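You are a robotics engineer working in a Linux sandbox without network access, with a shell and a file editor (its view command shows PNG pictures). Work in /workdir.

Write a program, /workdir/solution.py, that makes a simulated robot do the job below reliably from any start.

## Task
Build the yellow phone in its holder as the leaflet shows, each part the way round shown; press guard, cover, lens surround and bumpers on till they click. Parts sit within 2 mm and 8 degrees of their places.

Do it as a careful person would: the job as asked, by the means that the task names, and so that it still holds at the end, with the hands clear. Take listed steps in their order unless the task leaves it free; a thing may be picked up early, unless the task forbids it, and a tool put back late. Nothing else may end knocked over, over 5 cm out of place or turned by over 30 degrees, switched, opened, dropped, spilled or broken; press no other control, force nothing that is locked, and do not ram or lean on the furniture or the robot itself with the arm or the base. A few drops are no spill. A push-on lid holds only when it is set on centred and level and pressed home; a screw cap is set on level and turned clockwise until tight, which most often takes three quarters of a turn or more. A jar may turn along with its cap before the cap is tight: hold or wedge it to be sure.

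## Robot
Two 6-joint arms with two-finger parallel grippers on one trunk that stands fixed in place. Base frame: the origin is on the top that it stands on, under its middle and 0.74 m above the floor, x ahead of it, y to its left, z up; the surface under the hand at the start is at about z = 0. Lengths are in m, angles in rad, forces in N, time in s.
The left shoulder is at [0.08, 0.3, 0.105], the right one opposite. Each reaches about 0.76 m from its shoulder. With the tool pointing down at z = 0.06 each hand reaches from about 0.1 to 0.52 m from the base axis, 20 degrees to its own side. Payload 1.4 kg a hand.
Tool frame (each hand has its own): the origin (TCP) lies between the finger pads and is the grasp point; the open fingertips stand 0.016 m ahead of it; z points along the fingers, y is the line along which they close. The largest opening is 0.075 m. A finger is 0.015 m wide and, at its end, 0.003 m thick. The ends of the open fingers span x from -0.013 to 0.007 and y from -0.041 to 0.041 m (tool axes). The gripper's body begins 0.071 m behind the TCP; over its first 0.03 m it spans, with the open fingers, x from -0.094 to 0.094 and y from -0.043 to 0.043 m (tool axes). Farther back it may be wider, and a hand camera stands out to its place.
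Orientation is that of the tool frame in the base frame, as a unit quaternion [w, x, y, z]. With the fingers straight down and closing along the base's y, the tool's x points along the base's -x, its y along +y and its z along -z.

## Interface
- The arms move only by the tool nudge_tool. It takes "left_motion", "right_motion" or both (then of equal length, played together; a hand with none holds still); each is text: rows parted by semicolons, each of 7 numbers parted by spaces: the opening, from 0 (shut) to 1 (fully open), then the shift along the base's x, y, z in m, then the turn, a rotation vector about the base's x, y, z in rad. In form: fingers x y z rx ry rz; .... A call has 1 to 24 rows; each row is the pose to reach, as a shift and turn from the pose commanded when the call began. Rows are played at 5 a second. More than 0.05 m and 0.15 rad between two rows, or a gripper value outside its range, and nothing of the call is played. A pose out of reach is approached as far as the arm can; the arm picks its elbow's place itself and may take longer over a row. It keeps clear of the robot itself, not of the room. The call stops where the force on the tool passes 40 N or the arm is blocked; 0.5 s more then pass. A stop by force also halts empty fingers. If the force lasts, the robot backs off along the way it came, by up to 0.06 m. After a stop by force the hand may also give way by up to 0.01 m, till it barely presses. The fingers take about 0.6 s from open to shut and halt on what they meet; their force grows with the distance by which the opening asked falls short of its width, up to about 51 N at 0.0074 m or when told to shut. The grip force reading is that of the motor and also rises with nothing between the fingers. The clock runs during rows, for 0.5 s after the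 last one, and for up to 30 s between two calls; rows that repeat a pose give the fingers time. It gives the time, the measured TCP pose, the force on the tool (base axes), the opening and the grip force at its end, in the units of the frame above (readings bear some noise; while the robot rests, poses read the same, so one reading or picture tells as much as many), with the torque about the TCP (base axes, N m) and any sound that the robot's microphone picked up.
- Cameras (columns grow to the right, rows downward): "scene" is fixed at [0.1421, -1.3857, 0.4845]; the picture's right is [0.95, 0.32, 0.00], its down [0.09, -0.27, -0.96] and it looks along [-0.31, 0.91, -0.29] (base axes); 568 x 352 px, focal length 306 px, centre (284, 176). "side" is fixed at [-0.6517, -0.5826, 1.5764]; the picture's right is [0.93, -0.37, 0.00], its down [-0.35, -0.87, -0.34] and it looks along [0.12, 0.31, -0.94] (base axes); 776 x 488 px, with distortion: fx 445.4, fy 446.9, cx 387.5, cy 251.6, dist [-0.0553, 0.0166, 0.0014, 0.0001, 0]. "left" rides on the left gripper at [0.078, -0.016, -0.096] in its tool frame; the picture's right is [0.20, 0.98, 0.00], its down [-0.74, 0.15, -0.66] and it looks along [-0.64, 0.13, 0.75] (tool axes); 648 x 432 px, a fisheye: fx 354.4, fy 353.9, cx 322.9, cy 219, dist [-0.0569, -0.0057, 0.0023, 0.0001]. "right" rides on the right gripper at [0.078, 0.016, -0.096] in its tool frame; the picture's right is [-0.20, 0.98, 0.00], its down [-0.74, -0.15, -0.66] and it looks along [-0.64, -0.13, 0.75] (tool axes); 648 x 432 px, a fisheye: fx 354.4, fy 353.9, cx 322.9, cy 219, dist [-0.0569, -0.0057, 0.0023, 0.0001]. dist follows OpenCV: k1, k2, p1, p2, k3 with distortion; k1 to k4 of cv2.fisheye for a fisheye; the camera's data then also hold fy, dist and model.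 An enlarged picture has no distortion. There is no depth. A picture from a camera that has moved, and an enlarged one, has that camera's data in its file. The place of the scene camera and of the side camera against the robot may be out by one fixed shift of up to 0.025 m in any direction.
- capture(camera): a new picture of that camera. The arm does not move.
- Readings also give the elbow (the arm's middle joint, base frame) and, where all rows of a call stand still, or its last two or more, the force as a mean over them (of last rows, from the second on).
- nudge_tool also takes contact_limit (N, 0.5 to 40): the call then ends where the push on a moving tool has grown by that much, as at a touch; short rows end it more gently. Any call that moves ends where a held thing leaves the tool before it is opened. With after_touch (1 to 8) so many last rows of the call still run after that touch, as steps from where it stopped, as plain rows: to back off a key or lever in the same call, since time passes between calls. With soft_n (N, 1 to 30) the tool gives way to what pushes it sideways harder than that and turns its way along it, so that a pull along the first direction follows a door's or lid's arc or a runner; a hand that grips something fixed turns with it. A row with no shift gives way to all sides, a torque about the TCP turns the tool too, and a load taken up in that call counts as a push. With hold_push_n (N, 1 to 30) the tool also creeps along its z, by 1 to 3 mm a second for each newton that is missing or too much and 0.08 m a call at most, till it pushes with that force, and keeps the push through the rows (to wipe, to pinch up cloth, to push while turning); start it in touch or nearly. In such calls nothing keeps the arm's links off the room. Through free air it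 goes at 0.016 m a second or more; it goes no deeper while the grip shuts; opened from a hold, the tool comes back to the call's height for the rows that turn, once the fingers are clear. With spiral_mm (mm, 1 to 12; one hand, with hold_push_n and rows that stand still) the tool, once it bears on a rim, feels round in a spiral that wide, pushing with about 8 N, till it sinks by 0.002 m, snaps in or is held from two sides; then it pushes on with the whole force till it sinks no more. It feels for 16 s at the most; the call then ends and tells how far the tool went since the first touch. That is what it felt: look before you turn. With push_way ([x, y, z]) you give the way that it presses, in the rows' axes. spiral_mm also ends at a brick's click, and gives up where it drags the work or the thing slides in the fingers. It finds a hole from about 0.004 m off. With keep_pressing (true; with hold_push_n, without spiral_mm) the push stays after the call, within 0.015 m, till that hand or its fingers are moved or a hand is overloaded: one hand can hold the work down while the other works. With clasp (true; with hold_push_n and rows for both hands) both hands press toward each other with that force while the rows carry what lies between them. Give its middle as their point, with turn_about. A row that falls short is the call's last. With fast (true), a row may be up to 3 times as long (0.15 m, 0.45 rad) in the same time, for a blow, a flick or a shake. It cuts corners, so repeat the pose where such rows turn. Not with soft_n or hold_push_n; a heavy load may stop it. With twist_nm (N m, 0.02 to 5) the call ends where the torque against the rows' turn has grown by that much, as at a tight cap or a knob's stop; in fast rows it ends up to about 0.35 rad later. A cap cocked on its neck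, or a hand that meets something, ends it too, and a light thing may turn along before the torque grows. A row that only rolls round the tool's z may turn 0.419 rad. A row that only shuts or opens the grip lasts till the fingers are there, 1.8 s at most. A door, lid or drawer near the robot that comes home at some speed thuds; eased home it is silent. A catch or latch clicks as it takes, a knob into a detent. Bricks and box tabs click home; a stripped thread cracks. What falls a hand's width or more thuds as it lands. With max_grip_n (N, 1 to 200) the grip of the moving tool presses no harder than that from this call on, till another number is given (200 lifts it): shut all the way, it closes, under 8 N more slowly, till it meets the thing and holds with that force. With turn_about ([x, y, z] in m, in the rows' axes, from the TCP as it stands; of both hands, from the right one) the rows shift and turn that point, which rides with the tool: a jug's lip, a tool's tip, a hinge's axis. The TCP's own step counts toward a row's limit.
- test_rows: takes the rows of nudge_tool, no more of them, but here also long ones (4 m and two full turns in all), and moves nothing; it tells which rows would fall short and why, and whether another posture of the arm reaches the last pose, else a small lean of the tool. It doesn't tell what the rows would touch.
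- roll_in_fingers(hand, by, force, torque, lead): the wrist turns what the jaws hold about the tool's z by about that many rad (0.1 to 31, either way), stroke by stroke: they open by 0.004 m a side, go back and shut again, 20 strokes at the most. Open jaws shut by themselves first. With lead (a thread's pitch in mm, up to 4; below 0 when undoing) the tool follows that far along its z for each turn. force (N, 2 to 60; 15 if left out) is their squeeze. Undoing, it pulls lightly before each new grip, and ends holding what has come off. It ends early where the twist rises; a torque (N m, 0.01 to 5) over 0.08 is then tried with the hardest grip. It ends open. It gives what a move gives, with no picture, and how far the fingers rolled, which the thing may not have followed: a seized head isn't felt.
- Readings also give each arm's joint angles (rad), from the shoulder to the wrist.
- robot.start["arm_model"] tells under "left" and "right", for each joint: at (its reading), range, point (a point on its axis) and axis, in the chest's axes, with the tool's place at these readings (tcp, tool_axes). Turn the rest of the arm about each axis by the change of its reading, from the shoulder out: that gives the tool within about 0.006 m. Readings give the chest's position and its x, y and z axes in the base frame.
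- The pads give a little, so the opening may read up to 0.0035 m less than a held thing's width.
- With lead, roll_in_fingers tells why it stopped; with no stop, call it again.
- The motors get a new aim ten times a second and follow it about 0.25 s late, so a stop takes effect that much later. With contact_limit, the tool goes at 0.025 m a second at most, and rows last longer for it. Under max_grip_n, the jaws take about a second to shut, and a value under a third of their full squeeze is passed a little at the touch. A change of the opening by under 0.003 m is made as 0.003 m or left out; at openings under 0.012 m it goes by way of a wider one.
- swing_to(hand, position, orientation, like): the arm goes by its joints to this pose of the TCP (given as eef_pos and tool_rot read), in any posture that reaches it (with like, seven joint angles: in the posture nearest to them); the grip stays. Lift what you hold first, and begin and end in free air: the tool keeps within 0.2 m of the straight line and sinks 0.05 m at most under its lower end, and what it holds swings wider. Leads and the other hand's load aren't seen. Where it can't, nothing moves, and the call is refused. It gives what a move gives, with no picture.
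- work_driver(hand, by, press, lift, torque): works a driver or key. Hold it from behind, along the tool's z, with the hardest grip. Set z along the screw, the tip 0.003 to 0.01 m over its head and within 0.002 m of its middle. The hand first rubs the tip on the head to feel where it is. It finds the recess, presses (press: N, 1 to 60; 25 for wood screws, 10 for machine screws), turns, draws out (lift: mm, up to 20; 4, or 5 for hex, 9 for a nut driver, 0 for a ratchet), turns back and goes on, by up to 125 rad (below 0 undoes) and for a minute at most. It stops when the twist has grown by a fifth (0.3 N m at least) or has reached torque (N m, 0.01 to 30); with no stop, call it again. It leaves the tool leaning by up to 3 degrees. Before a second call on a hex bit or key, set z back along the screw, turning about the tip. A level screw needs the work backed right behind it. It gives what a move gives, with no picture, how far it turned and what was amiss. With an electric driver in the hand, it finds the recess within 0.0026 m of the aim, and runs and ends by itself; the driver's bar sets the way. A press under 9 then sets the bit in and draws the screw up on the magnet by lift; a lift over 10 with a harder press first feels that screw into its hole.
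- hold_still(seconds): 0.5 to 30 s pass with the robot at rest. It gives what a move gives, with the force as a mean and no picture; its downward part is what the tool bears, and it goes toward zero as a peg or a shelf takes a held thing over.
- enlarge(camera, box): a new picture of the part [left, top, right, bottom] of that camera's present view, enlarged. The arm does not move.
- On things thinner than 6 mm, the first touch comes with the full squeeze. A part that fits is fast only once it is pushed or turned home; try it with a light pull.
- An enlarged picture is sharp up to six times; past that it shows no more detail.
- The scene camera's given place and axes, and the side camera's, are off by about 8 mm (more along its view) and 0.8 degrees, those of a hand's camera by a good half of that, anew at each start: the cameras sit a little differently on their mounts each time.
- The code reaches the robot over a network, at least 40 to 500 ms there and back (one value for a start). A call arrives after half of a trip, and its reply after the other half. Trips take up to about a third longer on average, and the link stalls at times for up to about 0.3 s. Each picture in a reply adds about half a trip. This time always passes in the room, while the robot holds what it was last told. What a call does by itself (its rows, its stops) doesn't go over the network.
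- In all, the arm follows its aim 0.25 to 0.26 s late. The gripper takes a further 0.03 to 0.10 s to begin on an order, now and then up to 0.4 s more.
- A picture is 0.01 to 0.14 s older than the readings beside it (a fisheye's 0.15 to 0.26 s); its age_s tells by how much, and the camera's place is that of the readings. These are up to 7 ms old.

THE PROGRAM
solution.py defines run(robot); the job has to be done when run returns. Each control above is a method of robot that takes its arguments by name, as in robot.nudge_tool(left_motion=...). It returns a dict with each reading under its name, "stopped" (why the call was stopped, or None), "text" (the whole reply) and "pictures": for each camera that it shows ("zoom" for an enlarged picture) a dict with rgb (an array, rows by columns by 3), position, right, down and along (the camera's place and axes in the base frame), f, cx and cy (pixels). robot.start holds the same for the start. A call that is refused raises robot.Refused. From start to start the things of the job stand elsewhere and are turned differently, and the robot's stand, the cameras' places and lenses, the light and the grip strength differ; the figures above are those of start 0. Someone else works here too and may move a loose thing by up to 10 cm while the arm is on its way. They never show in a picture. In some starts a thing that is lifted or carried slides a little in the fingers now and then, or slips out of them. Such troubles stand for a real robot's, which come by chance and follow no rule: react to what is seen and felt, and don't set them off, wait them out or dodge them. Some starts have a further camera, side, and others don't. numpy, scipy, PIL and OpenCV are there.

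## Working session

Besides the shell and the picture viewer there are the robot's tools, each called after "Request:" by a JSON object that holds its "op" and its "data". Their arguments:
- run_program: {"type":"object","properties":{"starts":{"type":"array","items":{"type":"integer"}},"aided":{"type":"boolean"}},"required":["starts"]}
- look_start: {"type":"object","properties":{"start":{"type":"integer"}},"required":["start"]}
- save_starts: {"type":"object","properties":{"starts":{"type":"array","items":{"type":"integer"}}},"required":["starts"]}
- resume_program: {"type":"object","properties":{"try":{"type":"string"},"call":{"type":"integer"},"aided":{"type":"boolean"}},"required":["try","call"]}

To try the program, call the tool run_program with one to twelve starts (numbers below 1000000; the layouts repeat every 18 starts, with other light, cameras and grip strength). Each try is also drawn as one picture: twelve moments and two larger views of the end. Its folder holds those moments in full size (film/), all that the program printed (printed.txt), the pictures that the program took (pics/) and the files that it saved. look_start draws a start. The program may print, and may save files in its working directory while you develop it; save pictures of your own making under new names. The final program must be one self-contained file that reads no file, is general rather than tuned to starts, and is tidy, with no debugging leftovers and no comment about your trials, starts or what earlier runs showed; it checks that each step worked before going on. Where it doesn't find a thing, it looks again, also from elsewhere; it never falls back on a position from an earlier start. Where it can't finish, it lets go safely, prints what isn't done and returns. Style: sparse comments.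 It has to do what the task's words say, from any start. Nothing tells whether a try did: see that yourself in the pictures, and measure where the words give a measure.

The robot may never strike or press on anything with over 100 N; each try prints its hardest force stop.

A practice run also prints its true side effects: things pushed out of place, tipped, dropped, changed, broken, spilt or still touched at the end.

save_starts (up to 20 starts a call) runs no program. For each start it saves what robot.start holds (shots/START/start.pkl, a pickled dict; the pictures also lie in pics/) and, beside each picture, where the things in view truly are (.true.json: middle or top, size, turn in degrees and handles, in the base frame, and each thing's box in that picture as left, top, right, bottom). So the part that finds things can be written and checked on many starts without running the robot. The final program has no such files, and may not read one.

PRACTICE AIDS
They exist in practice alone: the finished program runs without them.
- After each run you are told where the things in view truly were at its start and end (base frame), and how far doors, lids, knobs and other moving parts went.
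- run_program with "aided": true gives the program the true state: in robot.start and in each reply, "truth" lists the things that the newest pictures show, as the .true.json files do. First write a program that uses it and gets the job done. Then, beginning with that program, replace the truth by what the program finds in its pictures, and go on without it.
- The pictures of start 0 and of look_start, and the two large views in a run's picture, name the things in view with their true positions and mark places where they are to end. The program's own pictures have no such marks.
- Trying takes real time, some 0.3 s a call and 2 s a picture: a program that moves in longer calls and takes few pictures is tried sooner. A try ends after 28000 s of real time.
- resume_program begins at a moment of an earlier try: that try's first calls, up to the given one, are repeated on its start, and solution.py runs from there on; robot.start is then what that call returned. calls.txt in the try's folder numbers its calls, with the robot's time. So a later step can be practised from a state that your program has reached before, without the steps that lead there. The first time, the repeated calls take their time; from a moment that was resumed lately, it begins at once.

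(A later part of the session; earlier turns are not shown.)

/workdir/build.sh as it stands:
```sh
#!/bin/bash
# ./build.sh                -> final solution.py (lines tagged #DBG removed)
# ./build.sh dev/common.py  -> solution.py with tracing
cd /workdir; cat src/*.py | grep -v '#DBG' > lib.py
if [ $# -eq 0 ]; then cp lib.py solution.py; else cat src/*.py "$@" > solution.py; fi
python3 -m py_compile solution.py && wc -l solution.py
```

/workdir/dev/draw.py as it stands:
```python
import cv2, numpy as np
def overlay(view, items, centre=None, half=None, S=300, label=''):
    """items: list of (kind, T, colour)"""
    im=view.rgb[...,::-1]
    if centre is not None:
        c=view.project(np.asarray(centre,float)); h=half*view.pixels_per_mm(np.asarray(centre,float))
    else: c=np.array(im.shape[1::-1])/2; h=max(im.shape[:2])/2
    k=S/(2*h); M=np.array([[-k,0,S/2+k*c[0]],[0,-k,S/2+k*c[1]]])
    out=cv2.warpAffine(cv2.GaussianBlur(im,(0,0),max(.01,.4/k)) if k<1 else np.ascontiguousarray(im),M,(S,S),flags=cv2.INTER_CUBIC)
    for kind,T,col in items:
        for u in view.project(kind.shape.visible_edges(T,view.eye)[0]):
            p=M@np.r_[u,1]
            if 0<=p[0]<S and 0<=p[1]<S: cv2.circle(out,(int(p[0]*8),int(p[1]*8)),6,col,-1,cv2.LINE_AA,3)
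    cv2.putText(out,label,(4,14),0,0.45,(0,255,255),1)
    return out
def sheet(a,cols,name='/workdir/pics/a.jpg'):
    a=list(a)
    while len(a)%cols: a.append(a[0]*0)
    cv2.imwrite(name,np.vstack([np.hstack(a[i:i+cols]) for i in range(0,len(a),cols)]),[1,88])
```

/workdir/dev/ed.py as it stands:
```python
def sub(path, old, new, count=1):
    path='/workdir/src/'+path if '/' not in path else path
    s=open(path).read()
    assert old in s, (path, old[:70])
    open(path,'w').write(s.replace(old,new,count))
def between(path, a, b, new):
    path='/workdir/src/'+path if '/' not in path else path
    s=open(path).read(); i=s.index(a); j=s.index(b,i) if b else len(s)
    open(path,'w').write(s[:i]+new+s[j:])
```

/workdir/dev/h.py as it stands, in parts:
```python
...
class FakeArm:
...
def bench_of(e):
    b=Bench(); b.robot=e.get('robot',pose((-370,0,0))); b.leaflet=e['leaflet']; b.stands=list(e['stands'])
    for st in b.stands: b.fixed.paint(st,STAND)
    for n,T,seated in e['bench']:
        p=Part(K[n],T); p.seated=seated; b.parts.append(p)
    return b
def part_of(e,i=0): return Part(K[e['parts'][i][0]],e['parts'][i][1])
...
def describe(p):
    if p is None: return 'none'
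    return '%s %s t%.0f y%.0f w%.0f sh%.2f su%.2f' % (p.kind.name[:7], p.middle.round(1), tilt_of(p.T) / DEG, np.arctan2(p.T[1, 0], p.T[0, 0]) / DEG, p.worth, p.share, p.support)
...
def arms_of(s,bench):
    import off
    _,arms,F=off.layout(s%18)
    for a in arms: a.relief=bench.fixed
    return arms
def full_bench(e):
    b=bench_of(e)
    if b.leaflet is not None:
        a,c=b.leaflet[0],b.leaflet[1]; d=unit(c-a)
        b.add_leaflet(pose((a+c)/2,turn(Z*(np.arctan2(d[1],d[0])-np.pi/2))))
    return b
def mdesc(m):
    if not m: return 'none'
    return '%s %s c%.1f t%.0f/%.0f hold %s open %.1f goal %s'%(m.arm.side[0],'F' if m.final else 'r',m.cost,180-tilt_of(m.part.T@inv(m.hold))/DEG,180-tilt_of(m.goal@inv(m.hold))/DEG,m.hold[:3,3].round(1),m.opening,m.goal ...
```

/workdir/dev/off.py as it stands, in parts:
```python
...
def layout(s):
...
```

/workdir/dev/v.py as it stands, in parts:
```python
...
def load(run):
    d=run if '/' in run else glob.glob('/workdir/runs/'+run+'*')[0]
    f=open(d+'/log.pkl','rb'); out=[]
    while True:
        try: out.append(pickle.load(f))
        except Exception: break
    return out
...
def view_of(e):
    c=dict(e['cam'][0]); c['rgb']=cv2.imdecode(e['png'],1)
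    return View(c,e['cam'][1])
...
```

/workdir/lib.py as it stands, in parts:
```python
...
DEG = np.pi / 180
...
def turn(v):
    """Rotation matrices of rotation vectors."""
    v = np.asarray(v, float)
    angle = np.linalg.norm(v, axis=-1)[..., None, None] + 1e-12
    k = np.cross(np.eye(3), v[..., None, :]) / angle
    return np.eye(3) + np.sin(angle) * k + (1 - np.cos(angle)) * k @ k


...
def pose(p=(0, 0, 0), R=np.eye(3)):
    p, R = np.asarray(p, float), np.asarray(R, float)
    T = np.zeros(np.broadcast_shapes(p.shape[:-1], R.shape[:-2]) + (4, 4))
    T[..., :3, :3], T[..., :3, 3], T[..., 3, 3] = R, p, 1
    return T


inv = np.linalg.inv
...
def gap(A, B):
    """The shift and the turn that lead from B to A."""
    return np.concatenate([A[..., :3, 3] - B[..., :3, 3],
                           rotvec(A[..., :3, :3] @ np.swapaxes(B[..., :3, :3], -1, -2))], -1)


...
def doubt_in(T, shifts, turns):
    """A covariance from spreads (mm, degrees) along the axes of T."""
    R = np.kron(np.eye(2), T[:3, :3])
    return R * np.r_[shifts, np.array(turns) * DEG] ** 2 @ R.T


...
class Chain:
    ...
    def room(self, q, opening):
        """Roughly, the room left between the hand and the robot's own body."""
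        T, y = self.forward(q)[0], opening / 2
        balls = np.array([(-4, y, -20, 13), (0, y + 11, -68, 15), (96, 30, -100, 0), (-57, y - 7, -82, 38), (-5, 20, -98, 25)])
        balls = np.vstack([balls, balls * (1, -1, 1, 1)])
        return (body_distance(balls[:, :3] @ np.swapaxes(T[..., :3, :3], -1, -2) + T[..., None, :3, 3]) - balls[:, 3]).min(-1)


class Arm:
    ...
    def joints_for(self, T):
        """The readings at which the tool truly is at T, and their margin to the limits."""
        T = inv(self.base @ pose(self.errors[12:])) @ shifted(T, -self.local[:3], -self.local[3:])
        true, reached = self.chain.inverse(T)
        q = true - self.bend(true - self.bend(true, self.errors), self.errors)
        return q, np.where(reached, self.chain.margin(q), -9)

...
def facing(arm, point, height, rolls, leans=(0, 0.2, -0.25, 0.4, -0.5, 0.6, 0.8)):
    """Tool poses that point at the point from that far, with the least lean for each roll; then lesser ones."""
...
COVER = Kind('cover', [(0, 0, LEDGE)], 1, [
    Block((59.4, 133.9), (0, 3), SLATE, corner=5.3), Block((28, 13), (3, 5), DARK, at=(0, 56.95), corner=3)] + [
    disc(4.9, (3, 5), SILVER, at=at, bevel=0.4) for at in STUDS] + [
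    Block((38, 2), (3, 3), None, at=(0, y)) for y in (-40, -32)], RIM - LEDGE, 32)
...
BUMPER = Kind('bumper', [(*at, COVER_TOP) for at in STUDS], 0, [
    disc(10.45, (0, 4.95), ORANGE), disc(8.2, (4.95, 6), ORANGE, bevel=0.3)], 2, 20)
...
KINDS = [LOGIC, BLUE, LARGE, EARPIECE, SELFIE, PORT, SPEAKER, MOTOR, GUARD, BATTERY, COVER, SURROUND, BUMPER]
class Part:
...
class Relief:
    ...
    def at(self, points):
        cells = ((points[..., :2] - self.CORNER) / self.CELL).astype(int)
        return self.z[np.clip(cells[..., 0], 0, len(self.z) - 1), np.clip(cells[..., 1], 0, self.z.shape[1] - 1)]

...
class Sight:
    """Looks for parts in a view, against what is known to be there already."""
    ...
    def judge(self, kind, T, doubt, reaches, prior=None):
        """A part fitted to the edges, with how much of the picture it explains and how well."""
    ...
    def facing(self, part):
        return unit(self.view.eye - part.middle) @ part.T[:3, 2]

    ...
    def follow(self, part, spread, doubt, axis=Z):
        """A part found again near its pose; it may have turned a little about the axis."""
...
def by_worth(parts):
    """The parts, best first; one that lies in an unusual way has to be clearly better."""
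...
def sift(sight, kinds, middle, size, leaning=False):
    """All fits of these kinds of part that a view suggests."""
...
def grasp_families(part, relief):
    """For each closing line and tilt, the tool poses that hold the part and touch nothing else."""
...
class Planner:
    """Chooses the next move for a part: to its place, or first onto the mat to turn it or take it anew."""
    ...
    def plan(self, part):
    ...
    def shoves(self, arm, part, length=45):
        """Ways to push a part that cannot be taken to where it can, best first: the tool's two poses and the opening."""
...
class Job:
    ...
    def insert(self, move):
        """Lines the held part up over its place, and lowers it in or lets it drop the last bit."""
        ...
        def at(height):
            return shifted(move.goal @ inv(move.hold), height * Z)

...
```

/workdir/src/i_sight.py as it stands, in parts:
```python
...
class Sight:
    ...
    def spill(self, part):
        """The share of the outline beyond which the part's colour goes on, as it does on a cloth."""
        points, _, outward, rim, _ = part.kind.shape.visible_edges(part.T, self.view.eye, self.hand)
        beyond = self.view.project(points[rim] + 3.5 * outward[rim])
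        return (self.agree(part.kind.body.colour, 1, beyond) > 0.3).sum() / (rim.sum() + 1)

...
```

View /workdir/pics/a.jpg

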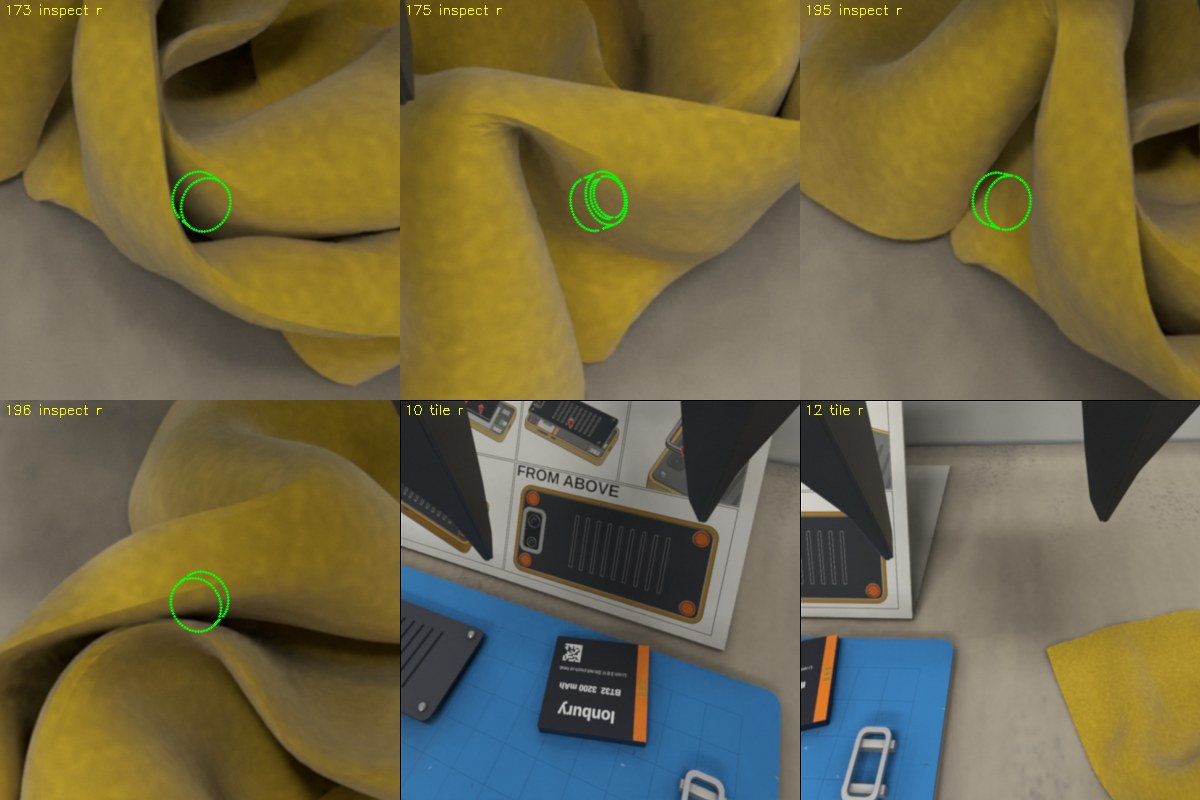

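```bash
cd /workdir && python3 - <<'E'
import sys; sys.path.insert(0,'/workdir/dev')
from ed import *
between('i_sight.py','    def spill(self','    def closed_end_shows','')
import json,glob
for s in (0,1,2,3,4,5,6,7,10,16):
    T={}
    for f in glob.glob(f'shots/{s}/pics/*.true.json'):
        for t in json.load(open(f))['things']:
            if 'centre' in t and not any(k in t['name'] for k in 'logic camera earp port loud motor guard battery cover surround bumper phone holder mat leaflet'.split()): T[t['name']]=(t['centre'],t.get('size'),t.get('foot_top_z'))
    print(s,T)
E
python3 dev/v.py 033_start109 3 400 11 12 13 14 15 16; ls runs/033_start109*/film
```

```text
0 {'yellow polishing cloth': ([0.458, -0.439, 0.016], None, None)}
1 {'yellow polishing cloth': ([0.358, -0.389, 0.016], None, None), 'purple screen cloth': ([0.367, 0.508, 0.014], None, None), 'blue work board': ([0.28, 0.04, 0.009], [0.5, 0.32, 0.018], [0.0, 0.018])}
2 {'yellow polishing cloth': ([0.458, -0.439, 0.016], None, None), 'purple screen cloth': ([0.467, 0.458, 0.014], None, None), 'grey work board': ([0.42, -0.275, -0.156], [0.56, 0.32, 0.018], [-0.165, -0.147])}
3 {'purple screen cloth': ([0.467, 0.408, 0.014], None, None), 'yellow polishing cloth': ([0.458, -0.489, 0.016], None, None)}
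4 {'yellow polishing cloth': ([0.408, -0.389, 0.016], None, None), 'purple screen cloth': ([0.417, 0.508, 0.014], None, None), 'blue work board': ([0.33, 0.04, 0.009], [0.5, 0.32, 0.018], [0.0, 0.018])}
5 {'yellow polishing cloth': ([0.458, -0.439, 0.016], None, None), 'purple screen cloth': ([0.467, 0.458, 0.014], None, None)}
6 {'yellow polishing cloth': ([0.458, -0.439, 0.016], None, None), 'purple screen cloth': ([0.467, 0.458, 0.014], None, None), 'grey work board': ([0.42, -0.275, -0.156], [0.56, 0.32, 0.018], [-0.165, -0.147]), 'blue work board': ([0.38, -0.01, 0.009], [0.5, 0.32, 0.018], [0.0, 0.018])}
7 {'yellow polishing cloth': ([0.458, -0.339, 0.016], None, None)}
10 {'purple screen cloth': ([0.367, 0.408, 0.014], None, None), 'yellow polishing cloth': ([0.358, -0.489, 0.016], None, None), 'blue work board': ([0.28, -0.06, 0.009], [0.5, 0.32, 0.018], [0.0, 0.018]), 'grey work board': ([0.32, -0.325, -0.156], [0.56, 0.32, 0.018], [-0.165, -0.147])}
16 {'purple screen cloth': ([0.467, 0.358, 0.014], None, None), 'blue work board': ([0.38, -0.11, 0.009], [0.5, 0.32, 0.018], [0.0, 0.018])}
00_0s.png
01_53s.png
02_168s.png
03_267s.png
04_421s.png
05_654s.png
06_998s.png
07_1237s.png
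08_1524s.png
09_1880s.png
10_2571s.png
11_2985s.png
```

View /workdir/pics/a.jpg

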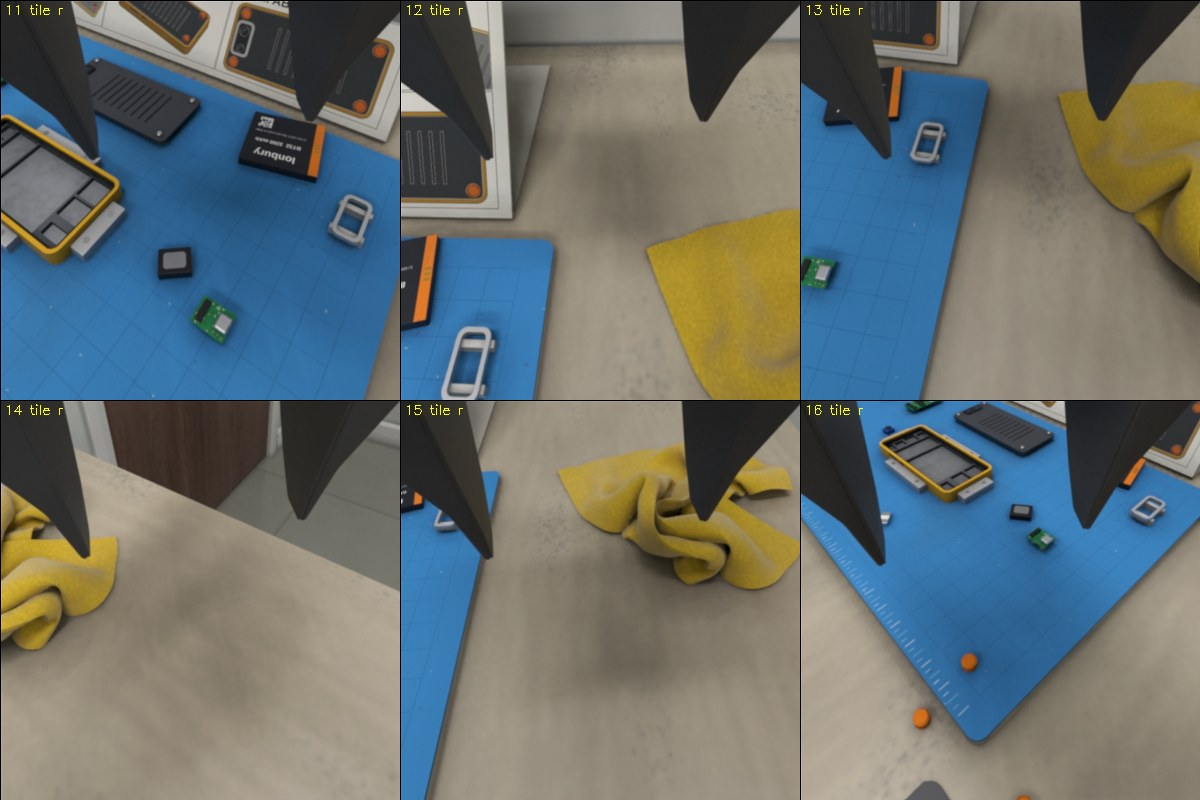

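```bash
cd /workdir && ./build.sh && cat > dev/t36.py <<'E'
import sys; sys.path[:0]=['/workdir','/workdir/dev']
from h import *
import off
for s,pts in ((9,[(127,-317)]),(10,[(144,-273),(154,-240),(135,-188)]),(16,[(138,-241),(127,72)]),(1,[(121,-246),(103,-168)]),(4,[(96,20),(146,-204)])):
    b,arms,F=off.layout(s)
    b.parts=[]
    for k in KINDS[:-1]:
        p=Part(k,k.places[0]); p.seated=True; b.parts.append(p)
    for x,y in pts:
        P=np.array([x,y,0])-F; P[2]=b.fixed.at(P)
        views=[(a.side[0],[ (T[:3,3]+F-(x,y,0)).round() for T in islice(facing(a,P+3*Z,55,r),1)]) for a in arms[::-1] for r in ((0,.7,-.7),(1.3,1.8,.7),(-1.3,-1.8,-.7))]
        print(s,x,y,' '.join(n+(str(v[0]) if v else '-') for n,v in views))
        for T in (pose(P),pose(P+6*Z,turn(np.pi*X))):
            part=Part(BUMPER,T); t=time.time(); pl=Planner(arms,b,part,BUMPER.places[0]); m=pl.plan(part)
            extra=''
            if m:
                tool=part.T@inv(m.hold); q,mg=m.arm.joints_for(tool); extra='room %.0f mg %.2f'%(m.arm.chain.room(q,m.opening),mg)
            print('     ',mdesc(m),extra,'%.1fs'%(time.time()-t))
E
python3 dev/t36.py
```

```text
2196 solution.py
9 127 -317 r[26. -7. 51.] r[26. -7. 51.] r[ 50. -13.  51.] l[-12. 107. 108.] l[-12. 107. 108.] l[-12. 107. 108.]
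      r F c4.4 t8/8 hold [-4.8  0.   1.3] open 20.4 goal [24. 60. 25.] room 2 mg 0.43 1.6s
      r r c3.9 t16/16 hold [-2.2  0.  -3.8] open 20.4 goal [-114.   60.   15.] room 6 mg 0.44 9.5s
10 144 -273 r[25.  8. 60.] r[25.  8. 60.] r[25.  8. 60.] l[-10.  71.  82.] l[-3. 21. 63.] l[-10.  71.  82.]
      r F c2.3 t8/8 hold [-4.8  0.   1.3] open 20.4 goal [24. 60. 25.] room 13 mg 0.44 1.9s
      r r c10.4 t34/43 hold [-1.1 -0.  -2.5] open 16.4 goal [-76.  57.  15.] room 4 mg 0.31 3.9s
10 154 -240 r[11.  7. 65.] r[11.  7. 65.] r[11.  7. 65.] l[-5. 31. 57.] l[-4. 21. 63.] l[-5. 31. 57.]
      r F c2.1 t0/0 hold [-0.   0.   1.1] open 20.4 goal [24. 60. 25.] room 16 mg 0.49 2.0s
      r r c7.9 t34/43 hold [-1.1 -0.  -2.5] open 16.4 goal [-76.  59.  15.] room 14 mg 0.31 4.4s
10 135 -188 r[ 8. 11. 65.] r[ 8. 11. 65.] r[ 8. 11. 65.] l[-3. 21. 63.] l[-2. 11. 66.] l[-3. 21. 63.]
      r F c2.0 t0/0 hold [ 0.  -0.   1.1] open 20.4 goal [24. 60. 25.] room 28 mg 0.56 2.2s
      r r c6.9 t30/47 hold [-0.9  0.  -2.6] open 20.4 goal [-76.  57.  15.] room 37 mg 0.37 4.2s
16 138 -241 r[21. 16. 51.] r[21. 16. 51.] r[11.  8. 56.] l[-8. 56. 86.] l[-2. 11. 57.] l[-6. 39. 61.]
      r F c2.4 t8/8 hold [-4.8  0.   1.3] open 20.4 goal [24. 60. 25.] room 15 mg 0.49 1.9s
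      l r c10.4 t45/32 hold [ 2.3  0.  -2.1] open 20.4 goal [-81.  51.  15.] room 5 mg 0.56 3.9s
16 127 72 r[ 0.  0. 58.] r[ 0.  0. 58.] r[ 0.  0. 58.] l[ 0.  0. 58.] l[ 0.  0. 58.] l[ 0.  0. 58.]
      r F c1.7 t8/8 hold [-4.8  0.   1.3] open 20.4 goal [24. 60. 25.] room 69 mg 0.31 2.3s
      l r c6.2 t30/47 hold [-0.9  0.  -2.6] open 20.4 goal [-112.  149.   15.] room 89 mg 0.44 4.7s
1 121 -246 r[20. 17. 51.] r[38. 34. 51.] r[20. 17. 51.] l[-6. 56. 86.] l[-4. 39. 61.] l[-4. 39. 61.]
      r F c4.1 t16/16 hold [-3.7  0.   1.7] open 20.4 goal [24. 60. 25.] room 8 mg 0.46 1.8s
      r r c3.7 t16/16 hold [-2.2 -0.  -3.8] open 20.4 goal [-86. -34.  15.] room 8 mg 0.45 8.9s
1 103 -168 r[ 4. 13. 56.] r[ 4. 13. 56.] r[ 4. 13. 56.] l[-1. 11. 57.] l[-2. 21. 54.] l[-1. 11. 57.]
      l F c2.1 t0/0 hold [-4.   0.   1.2] open 20.4 goal [24. 60. 25.] room 13 mg 0.14 1.7s
      r r c7.5 t30/47 hold [-0.9  0.  -2.6] open 16.4 goal [-81. -47.  15.] room 27 mg 0.33 3.7s
4 96 20 r[ -1. -11.  57.] r[ 3. 25. 73.] r[ 2. 14. 56.] l[ 0.  0. 58.] l[-3. 21. 54.] l[-5. 39. 61.]
      l F c2.0 t0/0 hold [ 4.  -0.   1.2] open 20.4 goal [24. 60. 25.] room 21 mg 0.63 1.7s
      r r c6.8 t30/47 hold [-0.9 -0.  -2.6] open 20.4 goal [-70. -73.  15.] room 45 mg 0.44 3.9s
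4 146 -204 r[ 9. 10. 56.] r[ 9. 10. 56.] r[ 9. 10. 56.] l[-5. 31. 48.] l[-2. 11. 57.] l[-4. 21. 54.]
      r F c2.6 t16/16 hold [-3.7  0.   1.7] open 20.4 goal [24. 60. 25.] room 36 mg 0.51 1.7s
      r r c7.1 t30/47 hold [-0.9 -0.  -2.6] open 20.4 goal [-84. -21.  15.] room 22 mg 0.38 3.8s
```

```bash
cd /workdir && cat > /tmp/t8.py <<'E'
import sys; sys.path[:0]=['/workdir','/workdir/dev']
from h import *
L=load('033_start108'); ims=[]
e=L[161]; e['bench']=[b for b in e['bench'] if b[0]!='cover']; b=full_bench(e); s=Sight(view_of(e),FakeArm(e),b)
p=by_worth(sift(s,[COVER],e.get('P',np.zeros(3)),(340,340),True))[0]; print(describe(p),p.bottom)
arms=arms_of(108,b); pl=Planner(arms,b,p,COVER.places[0]); t=time.time()
print(mdesc(pl.plan(p)),time.time()-t, len(list(grasp_families(p,pl.relief))))
print(len(pl.shoves(arms[0],p)))
sheet([overlay(view_of(L[i]),[(p.kind,p.T,(0,255,0))],p.middle,90,500,str(i)) for i in (156,158,161)],3)
E
python3 /tmp/t8.py
```

```text
cover [44.1 16.6 23.6] t19 y0 w3659 sh0.44 su0.69 11.13981814853916
l r c7.1 t30/25 hold [26.5  0.  14.2] open 62.9 goal [-16. 160.   9.] 0.4065408706665039 14
0
```

View /workdir/pics/a.jpg

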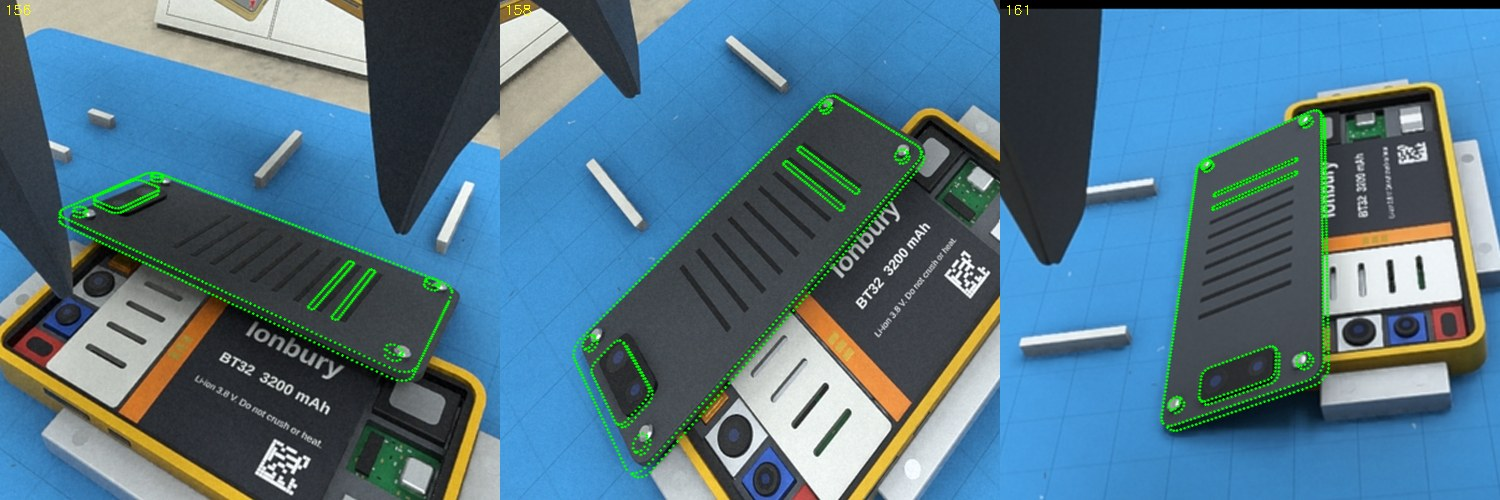

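```bash
cd /workdir && for f in runs/02[123]_*/trace.txt runs/03[0-3]_*/trace.txt; do grep -B2 '!!! slipped' $f | grep BROKEN | cut -c1-330 | sed "s|^|$(echo $f | cut -c6-18) |" | sed 's/off \[[^]]*\] \[[^]]*\] F \[[^]]*\]//'; done; cat dev/p.py; ls dev
```

```text
033_start108/ .1824 r 4  [ 1.7 -1.3 40.8]  op 29.2 BROKEN ['stopped in row 4 (right hand): the held thing left the tool; the commanded pose is now the measured one']
033_start112/ .1674 r 16  [ -0.3 -10.2  30.9]  op 0.3 BROKEN 
033_start116/ .725 l 16  [19.1 57.2 21. ]  op 0.0 BROKEN ['stopped in row 7 (left hand): the held thing left the tool; the commanded pose is now the measured one']
033_start116/ .906 l 3  [  -4.4 -116.    20.4]  op 0.0 BROKEN ['stopped in row 3 (left hand): the held thing left the tool; the commanded pose is now the measured one']
033_start118/ .1112 r 16  [ 18.6 -53.   24.7]  op 0.0 BROKEN ['stopped in row 11 (right hand): the held thing left the tool; the commanded pose is now the measured one']
033_start125/ .706 l 13  [ 86.2 119.5  40.2]  op 0.0 BROKEN ['stopped in row 7 (left hand): the held thing left the tool; the commanded pose is now the measured one']
033_start125/ .742 l 2  [108.1 150.   40.9]  op 0.0 BROKEN ['stopped in row 2 (left hand): the held thing left the tool; the commanded pose is now the measured one']
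033_start135/ .1459 r 3  [ 120.1 -141.7   23.8]  op 29.6 BROKEN ['stopped in row 3 (right hand): the held thing left the tool; the commanded pose is now the measured one']
"""compact per-part report: dev/p.py RUNPREFIX"""
import sys,glob,re
ONLY=len(sys.argv)>2
def show(line):
    line=re.sub(r'(?: BROKEN(?:\([RF]\))?){3,}',lambda m:' B*%d%s'%(m[0].count('BROKEN'),'F'*('(F)' in m[0])+'R'*('(R)' in m[0])),line)
    line=re.sub(r' s{4,}',lambda m:' s*%d'%(len(m[0])-1),line)
    if not ONLY or re.search(r'!!|B\*|\([FR]\)|SHOVE|THUD|JAMM| s[s* ]| s$|END|Error|P[46]',line): print(line[:330]+(' ... '+line[-120:] if len(line)>450 else line[330:]))
for d in sorted(glob.glob('/workdir/runs/'+sys.argv[1]+'*')):
    print('##',d.split('/')[-1]); line=''; clock='0'; prev=''
    def nums(s): return [float(x) for x in re.findall(r'-?\d+\.?\d*(?:e-?\d+)?',s)]
    for l in open(d+'/trace.txt'):
        l=l.rstrip()
        if l.startswith('.'):
            clock=l.split()[0][1:]
            if 'BROKEN' in l: line+=' BROKEN'+('(F)' if 'force' in l else '(R)' if 'reach' in l else '')
            if 'snap' in l: line+=' SNAP'
            if 'thud' in l: line+=' THUD'
        elif l.startswith('===== shove'): line+=' SHOVE'
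        elif 'STRAY' in l: line+=' STRAY'
        elif l.startswith('fingers'): line+=' '+l[:12]
        elif l.startswith('====='):
            if line: show(line)
            m=re.match(r'===== (.*) (left|right) (final|relay) cost (\S+) hold (\[.*?\]) tilts (\S+) (\S+) (\S+)',l)
            line='%s %s %s %s c%s t%.0f/%.0f w%.0f'%(clock,m[1].split()[0 if m[1][:2] in('lo','bl','la','se','po') else -1][:6],m[2][0],m[3][0],m[4],float(m[6]),float(m[7]),float(m[8]))
        elif l.startswith('  miss'):
            n=nums(l)
            line+=' g' if len(n)==3 else ' m%.1f'%(n[0]**2+n[1]**2)**.5
        elif l.startswith('  held'): n=nums(l); line+=' h%+.1f'%(n[0]-n[1])
        elif l.startswith('  slide'):
            n=nums(l)[-6:]; s,r=sum(x*x for x in n[:3])**.5,sum(x*x for x in n[3:])**.5
            if s>1.2 or r>3: line+=' SLIDE%.1f/%.0f'%(s,r)
        elif l.startswith('  down'): line+=' '+l.strip().split(' | ')[0].replace(' ','')
        elif l.startswith('  drop'): line+=' d%.1f'%nums(l)[0]
        elif l.startswith('  left'):
            n=nums(l)[-6:]; line+=' L(%.1f %.1f %.1f t%.0f y%.0f)'%(*n[:3],(n[3]**2+n[4]**2)**.5,n[5])
        elif l.startswith('  pressed'): n=nums(l); line+=' P%d:%.1f'%(n[0],n[1])
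        elif l.startswith('!!!'): line+=' !!'+l[4:60]
        elif 'JAMMED' in l: line+=' JAMMED'
        elif 'search]' in l: line+=' s' if not line.endswith('s') else 's'
        elif l.startswith(('END','Traceback')) or 'Error' in l: line+=' '+clock+' '+l
    show(line)
base0.py
colours.pkl
common.py
crop.py
draw.py
e1.py
e10.py
e11.py
e12.py
e2.py
e20.py
e21.py
e22.py
e23.py
e3.py
e30.py
e31.py
e4.py
e5.py
e6.py
e7.py
e8.py
e9.py
ed.py
f1.py
fitfinger.py
fitframe.py
fitparts.py
h.py
late.py
lsheet.py
off.py
p.py
rect.py
s.sh
s1.py
s2.py
sheet.py
t1.py
t10.py
t11.py
t12.py
t13.py
t14.py
t15.py
t16.py
t17.py
t2.py
t20.py
t21.py
t22.py
t23.py
t24.py
t3.py
t30.py
t31.py
t32.py
t33.py
t34.py
t35.py
t36.py
t4.py
t5.py
t6.py
t7.py
t8.py
t9.py
u1.py
u2.py
u3.py
u4.py
u5.py
u6.py
u7.py
u8.py
u9.py
v.py
vis0.py
```

```bash
cd /workdir && grep -n "in hand" runs/033_*/trace.txt | grep -v pic | sed 's/.*in hand \([a-z]*\).* su\([0-9.]*\) .*/\1 \2/' | sort | awk '{n[$1]++; v[$1]=v[$1]" "$2} END{for(k in n){split(v[k],a," "); print k,n[k],a[1],a[int(n[k]*0.1)+1],a[int(n[k]*0.5)],a[n[k]]}}'; cat > /tmp/t9.py <<'E'
import sys; sys.path[:0]=['/workdir','/workdir/dev']
from h import *
from multiprocessing import Pool
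def one(run):
    out=[]
    for i,e in enumerate(load(run)):
        if e['tag']=='in hand':
            s=Sight(view_of(e),FakeArm(e),bench_of(e)); p=part_of(e); tool=e['tool']
            a=s.judge(p.kind,p.T,doubt_in(tool,(0.4,0.25,0.25),(0.3,0.6,0.6)),(1,.6,.4))
            if a.support<0.62:
                b=s.follow(a,3,doubt_in(tool,(1.5,0.4,1),(5,6,3)),tool[:3,1]); g=gap(b.T,a.T)
                out.append('\n  %d %s %.2f>%.2f %s %s'%(i,p.kind.name[:5],a.support,b.support,(g[:3]@tool[:3,:3]).round(1),(g[3:]@tool[:3,:3]/DEG).round(1)))
    return run,''.join(out)
for r in Pool(2).map(one,sys.argv[1:]): print(*r)
E
python3 /tmp/t9.py $(ls runs | grep 033_start | grep -v '\.')
```

```text
battery 53 0.41 0.50 0.82 0.93
guard 40 0.35 0.40 0.84 1.00
loudspeaker 55 0.50 0.53 0.67 0.84
logic 54 0.46 0.51 0.66 0.75
earpiece 39 0.71 0.78 0.90 0.93
large 49 0.29 0.73 0.82 0.93
bumper 94 0.15 0.25 0.61 0.78
lens 25 0.21 0.35 0.82 0.98
port 45 0.44 0.50 0.60 0.86
selfie 61 0.64 0.74 0.82 0.98
cover 17 0.74 0.75 0.86 0.93
vibration 41 0.41 0.65 0.80 0.99
blue 50 0.48 0.57 0.70 0.82
033_start108 
  28 logic 0.60>0.82 [-0.3  0.2  0.3] [-2.9 -0.4 -0.1]
  30 logic 0.62>0.82 [-0.1  0.1  0.2] [-2.9  0.3  0.2]
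  31 logic 0.61>0.81 [-0.2  0.1  0.3] [-2.5 -0.4  0.2]
  32 logic 0.61>0.78 [-0.2  0.1  0.2] [-2.6 -0.7  0.1]
  88 port  0.57>0.78 [ 0.1  0.1 -0.1] [-5.7 -0.2 -0.6]
  90 port  0.62>0.63 [-0.2  0.1  0.2] [-4.9  1.9 -0.1]
  91 port  0.59>0.62 [-0.2  0.   0.1] [-5.1  2.  -0.2]
  92 port  0.61>0.66 [-0.5  0.  -0.1] [-1.3 -5.4 -1.4]
  93 port  0.59>0.61 [-0.3 -0.  -0.2] [-0.2 -1.3 -1.3]
  109 louds 0.52>0.86 [0.9 0.  0.2] [ 0.3 -0.2  0.6]
  123 vibra 0.50>0.92 [-1.  -0.  -0.2] [-0.5 -1.9 -0.2]
  124 vibra 0.43>0.70 [-0.7 -0.  -0.3] [-0.3  0.6 -0.2]
  125 vibra 0.41>0.45 [-0. -0.  0.] [ 0.3 -0.5 -0.2]
  131 guard 0.37>0.44 [ 0.2  0.  -0.2] [-1.8  0.4  0.3]
  132 guard 0.44>0.45 [ 0.1 -0.  -0.1] [-0.4  0.   0.2]
  133 guard 0.35>0.41 [ 0.2  0.  -0.2] [-1.8  0.5  0.2]
  134 guard 0.44>0.47 [ 0.4 -0.  -0.7] [-0.9  0.4  0.4]
  135 guard 0.45>0.44 [ 0.4 -0.  -0.4] [-1.2  0.1  0.4]
  136 guard 0.43>0.45 [ 0.4 -0.   0.1] [-1.2 -1.4  0.3]
  137 guard 0.37>0.43 [ 0.4 -0.  -0.5] [-1.7 -0.2  0.4]
  138 guard 0.43>0.46 [ 0.2 -0.  -0.4] [-1.4  0.2  0.4]
033_start109 
  23 logic 0.61>0.74 [ 0.3  0.  -0.6] [-2.5  0.1 -0.1]
  25 logic 0.61>0.73 [ 0.2  0.1 -0.5] [-2.7  0.  -0.2]
  78 port  0.58>0.67 [ 0.4 -0.  -0.5] [ 3.   0.6 -0.2]
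  79 port  0.60>0.78 [ 0.4 -0.  -0.4] [ 4.4  0.3 -0.4]
  80 port  0.59>0.66 [ 0.3 -0.  -0.4] [ 2.6  0.5 -0.2]
  81 port  0.58>0.63 [ 0.2  0.  -0.2] [ 1.4  0.1 -0.2]
  82 port  0.58>0.65 [ 0.2 -0.1 -0.3] [ 5.   2.7 -0.3]
  168 bumpe 0.54>0.55 [0.  0.  0.1] [-0.4  0.9  0. ]
033_start112 
  37 blue  0.51>0.70 [-0.6  0.1  0.4] [0.3 2.5 0.8]
  38 blue  0.60>0.67 [-0.5  0.1  0.4] [0.3 2.8 0.7]
  39 blue  0.59>0.65 [-0.6  0.1  0.6] [0.6 3.3 0.5]
  90 louds 0.56>0.72 [-0.4 -0.1  0.3] [ 0.5  2.5 -0. ]
  91 louds 0.56>0.73 [-0.3 -0.1  0.2] [-1.1  2.8 -1.1]
  94 louds 0.53>0.70 [-0.1 -0.   0. ] [-0.7  2.7 -1.1]
  134 batte 0.56>0.71 [1.5 0.2 1. ] [-0.5  5.9 -0.3]
  151 lens  0.37>0.51 [ 0.8 -0.2  0.1] [-3.7 -2.2  1.6]
  152 lens  0.23>0.88 [ 0.1  0.  -0.5] [-4.8 -8.   2. ]
033_start115 
033_start116 
  134 lens  0.26>0.37 [-0.5 -0.1 -0.3] [ 2.9 -0.9 -0.4]
  135 lens  0.41>0.40 [-0.5 -0.1 -0.1] [ 1.9  0.5 -0.8]
  136 lens  0.43>0.38 [-0.  -0.2 -0.1] [1.4 0.4 0.8]
  137 lens  0.37>0.32 [ 0.2 -0.  -0. ] [-0.3  0.3  0.8]
  138 lens  0.40>0.40 [-0.4 -0.  -0.1] [ 1.2  1.2 -0.9]
  155 bumpe 0.56>0.60 [ 0.  -0.  -0.1] [-0.2 -1.  -0. ]
  165 bumpe 0.59>0.64 [ 0.2  0.  -0.5] [-0.2 -0.8 -0. ]
  173 bumpe 0.26>0.34 [ 0.2 -0.  -0. ] [-0.8  1.2 -0. ]
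  174 bumpe 0.35>0.33 [-0.  0. -0.] [-0.2 -1.4 -0. ]
  175 bumpe 0.23>0.23 [ 0.1 -0.  -0.1] [ 0.5 -2.2  0. ]
  176 bumpe 0.30>0.24 [ 0.2 -0.   0.1] [ 0.8  1.7 -0. ]
033_start118 
  37 blue  0.57>0.68 [-0.5  0.  -0.1] [-0.3 -3.3 -0.2]
  38 blue  0.52>0.69 [-0.3  0.   0.3] [-0.8 -0.8  0.9]
  41 blue  0.58>0.80 [ 0.4 -0.  -0.2] [0.7 3.5 0.4]
033_start121 
  29 logic 0.59>0.77 [ 0.1  0.  -0.4] [-3.3 -0.2 -0. ]
  30 logic 0.55>0.78 [ 0.1  0.  -0.5] [-3.4 -0.   0. ]
  31 logic 0.53>0.80 [ 0.1 -0.  -0.4] [-3.   0.1  0.1]
  32 logic 0.56>0.78 [ 0.1  0.  -0.4] [-3.2  0.   0.1]
  33 logic 0.59>0.77 [ 0.2  0.  -0.4] [-3.  0. -0.]
  34 logic 0.57>0.80 [ 0.2 -0.  -0.5] [-2.9 -0.1  0.1]
  35 logic 0.58>0.79 [ 0.2 -0.  -0.4] [-2.9 -0.2  0. ]
  45 blue  0.57>0.88 [0.2 0.  0.4] [ 0.  -1.6  0.2]
  88 port  0.51>0.65 [ 0.  -0.1 -0.4] [ 5.  -0.3 -0.7]
  89 port  0.49>0.64 [ 0.  -0.1 -0.4] [ 5.1 -0.5 -1. ]
  90 port  0.50>0.67 [-0.1 -0.1 -0.3] [ 4.9 -0.6 -0.7]
  91 port  0.44>0.59 [-0.1 -0.2 -0.3] [ 4.2 -0.  -1.1]
  92 port  0.49>0.69 [-0.1 -0.1 -0.3] [ 5.2 -0.6 -0.9]
  93 port  0.50>0.67 [-0.2 -0.2 -0.4] [ 7.   2.  -0.7]
  99 louds 0.61>0.61 [ 0.3 -0.1  0.2] [1.1 1.6 0.2]
  100 louds 0.57>0.57 [-0.  -0.1 -0.2] [ 1.1 -0.8 -0.2]
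  101 louds 0.56>0.64 [ 0.3 -0.2 -0. ] [ 2.   1.6 -0.5]
  102 louds 0.58>0.69 [-0.2 -0.1  0.1] [ 1.1 -0.7 -0.6]
  130 batte 0.55>0.85 [-1.2  0.1  0.6] [-0.2  1.6 -0.2]
  131 batte 0.49>0.81 [-1.1  0.1  0.5] [-0.3  1.6 -0.2]
  132 batte 0.53>0.82 [-1.3  0.1  0.6] [-0.2  2.  -0.2]
  133 batte 0.50>0.81 [-1.3  0.1  0.5] [-0.1  1.9 -0.1]
  134 batte 0.46>0.76 [-0.8  0.   0.1] [-0.1  1.9 -0.2]
  135 batte 0.55>0.86 [-1.1  0.1  0.5] [-0.2  1.5 -0.2]
  137 batte 0.61>0.74 [-0.8  0.1  0.2] [0.1 1.3 0.1]
  138 batte 0.38>0.74 [-1.5  0.  -0.4] [ 0.6 -0.3  0.4]
  139 batte 0.41>0.82 [-1.3  0.1 -0. ] [-0.3 -0.  -0. ]
  140 batte 0.44>0.81 [-1.5  0.   0.1] [-0.3  0.3 -0.1]
  158 lens  0.53>0.91 [-0.   0.1  0.1] [ 3.5 -0.5  0.8]
  174 bumpe 0.49>0.47 [ 0.1  0.  -0. ] [-0.1  0.4 -0. ]
  175 bumpe 0.62>0.70 [-0.2  0.   0.1] [-0.1 -2.  -0. ]
  176 bumpe 0.23>0.32 [-0.6  0.1 -0.3] [-0.1  2.1 -0. ]
  177 bumpe 0.24>0.26 [-0.4  0.  -0.3] [ 0.3 -0.4  0. ]
  178 bumpe 0.16>0.72 [-1.1 -0.1 -0.4] [-0.2  1.3 -0. ]
  179 bumpe 0.18>0.75 [-1.1 -0.1 -0.5] [-0.   1.6 -0. ]
  180 bumpe 0.16>0.71 [-1.1 -0.1 -0.4] [-0.3  1.2 -0. ]
  205 bumpe 0.30>0.43 [0.5 0.  0.2] [-0.1  0.9 -0. ]
  226 bumpe 0.57>0.59 [-0.   0.1 -0. ] [0.5 0.5 0. ]
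  239 bumpe 0.60>0.62 [-0.  0.  0.] [-0.9  0.6  0.6]
033_start125 
  106 louds 0.55>0.82 [-0.5 -0.2  0.5] [ 0.7  2.3 -0.8]
  107 louds 0.54>0.82 [-0.4 -0.2  0.4] [ 0.5  2.3 -1.4]
033_start128 
  56 large 0.43>0.44 [ 0.1 -0.1 -0. ] [-0.5  0.3 -0.4]
  57 large 0.42>0.45 [0.1 0.  0. ] [-0.6  1.  -0.1]
  58 large 0.38>0.37 [ 0.1  0.  -0. ] [-0.1  1.2  0. ]
  59 large 0.28>0.34 [-0.1 -0.1 -0. ] [ 0.4  1.4 -0.3]
  100 port  0.59>0.70 [-0.2  0.1 -0. ] [-4.3  2.1 -0.1]
  101 port  0.60>0.83 [ 0.6  0.1 -0.7] [-4.9  0.4 -0.6]
  102 port  0.55>0.78 [ 0.3  0.1 -0.3] [-5.5  0.3 -0.8]
  103 port  0.60>0.77 [ 0.4  0.1 -0.4] [-5.1  0.2 -0.7]
  105 port  0.54>0.73 [ 0.1  0.1 -0.4] [-4.7  2.4 -0.1]
  184 bumpe 0.54>0.54 [ 0.1 -0.   0. ] [ 1.   1.8 -0.1]
  199 bumpe 0.51>0.50 [ 0.  0. -0.] [-0.4 -0.1  0. ]
  200 bumpe 0.53>0.61 [-0.1  0.   0.3] [-0.7  2.3  0. ]
  201 bumpe 0.58>0.60 [-0.2 -0.   0.4] [-0.6  2.3  0. ]
  202 bumpe 0.59>0.62 [-0.1  0.   0.3] [-0.7  2.4  0. ]
  216 bumpe 0.60>0.70 [ 0.1 -0.2 -0.1] [ 3.2 -0.3 -0. ]
  217 bumpe 0.61>0.61 [ 0.4 -0.1 -0.7] [ 2.3 -1.1  0. ]
033_start135 
  42 blue  0.59>0.83 [-0.2  0.1  0.6] [0.4 2.9 0.8]
  44 blue  0.54>0.81 [-0.2  0.   0.7] [1.  3.1 1.1]
  117 guard 0.60>0.98 [ 0.2  0.1 -0.2] [-3.4  1.   0.6]
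  118 guard 0.57>0.99 [ 0.2  0.  -0.3] [-3.3  0.6  0.8]
  119 guard 0.56>0.98 [ 0.1  0.  -0.2] [-3.3  0.5  0.7]
  168 bumpe 0.31>0.92 [-0.4 -0.2  0.4] [ 0.1 -0.6  0. ]
  175 bumpe 0.41>0.40 [ 0.   0.  -0.1] [-0.  -0.4 -0. ]
  183 bumpe 0.59>0.57 [-0.2  0.   0.3] [-1.6 -0.   0. ]
  184 bumpe 0.59>0.59 [-0.1  0.1  0.2] [-1.8 -0.   0. ]
  185 bumpe 0.56>0.55 [-0.   0.1  0. ] [-1.4 -0.1  0. ]
  186 bumpe 0.62>0.59 [-0.2  0.   0.3] [-1.5  0.2  0. ]
  187 bumpe 0.59>0.59 [0.  0.1 0. ] [-1.2  0.1  0. ]
  189 bumpe 0.61>0.61 [ 0.1  0.1 -0.1] [-0.9  0.4  0. ]
  190 bumpe 0.59>0.60 [ 0.1  0.1 -0.1] [-0.9  0.1  0. ]
  196 bumpe 0.30>0.31 [0.1 0.1 0. ] [-0.2  0.2  0. ]
  197 bumpe 0.36>0.38 [-0.1  0.1  0.1] [-1.3  0.5 -0. ]
  198 bumpe 0.40>0.39 [-0.2  0.1  0. ] [-1.  -1.8 -0.1]
  199 bumpe 0.38>0.62 [-1.3 -0.1 -0.9] [-2.8 -0.  -0. ]
  200 bumpe 0.40>0.40 [ 0.1 -0.  -0.1] [ 0.3  0.8 -0. ]
  201 bumpe 0.39>0.64 [-1.4 -0.3 -1.1] [-2.8  0.2  0. ]
  202 bumpe 0.34>0.53 [-1.5 -0.2 -1.3] [ 3.2 -6.5  0.1]
  203 bumpe 0.35>0.64 [-1.3 -0.3 -1.1] [-2.9  0.1  0. ]
  204 bumpe 0.39>0.39 [0.1 0.1 0. ] [-0.8  1.2 -0.1]
  205 bumpe 0.40>0.63 [-1.1 -0.2 -1.1] [-2.1  0.2  0. ]
  221 bumpe 0.56>0.66 [-0.4 -0.   0.3] [-1.8 -4.5 -0.1]
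  222 bumpe 0.58>0.65 [-0.3  0.   0.1] [-1.  -4.  -0.1]
  223 bumpe 0.61>0.69 [-0.2  0.1  0.1] [-0.9 -3.  -0.1]
```

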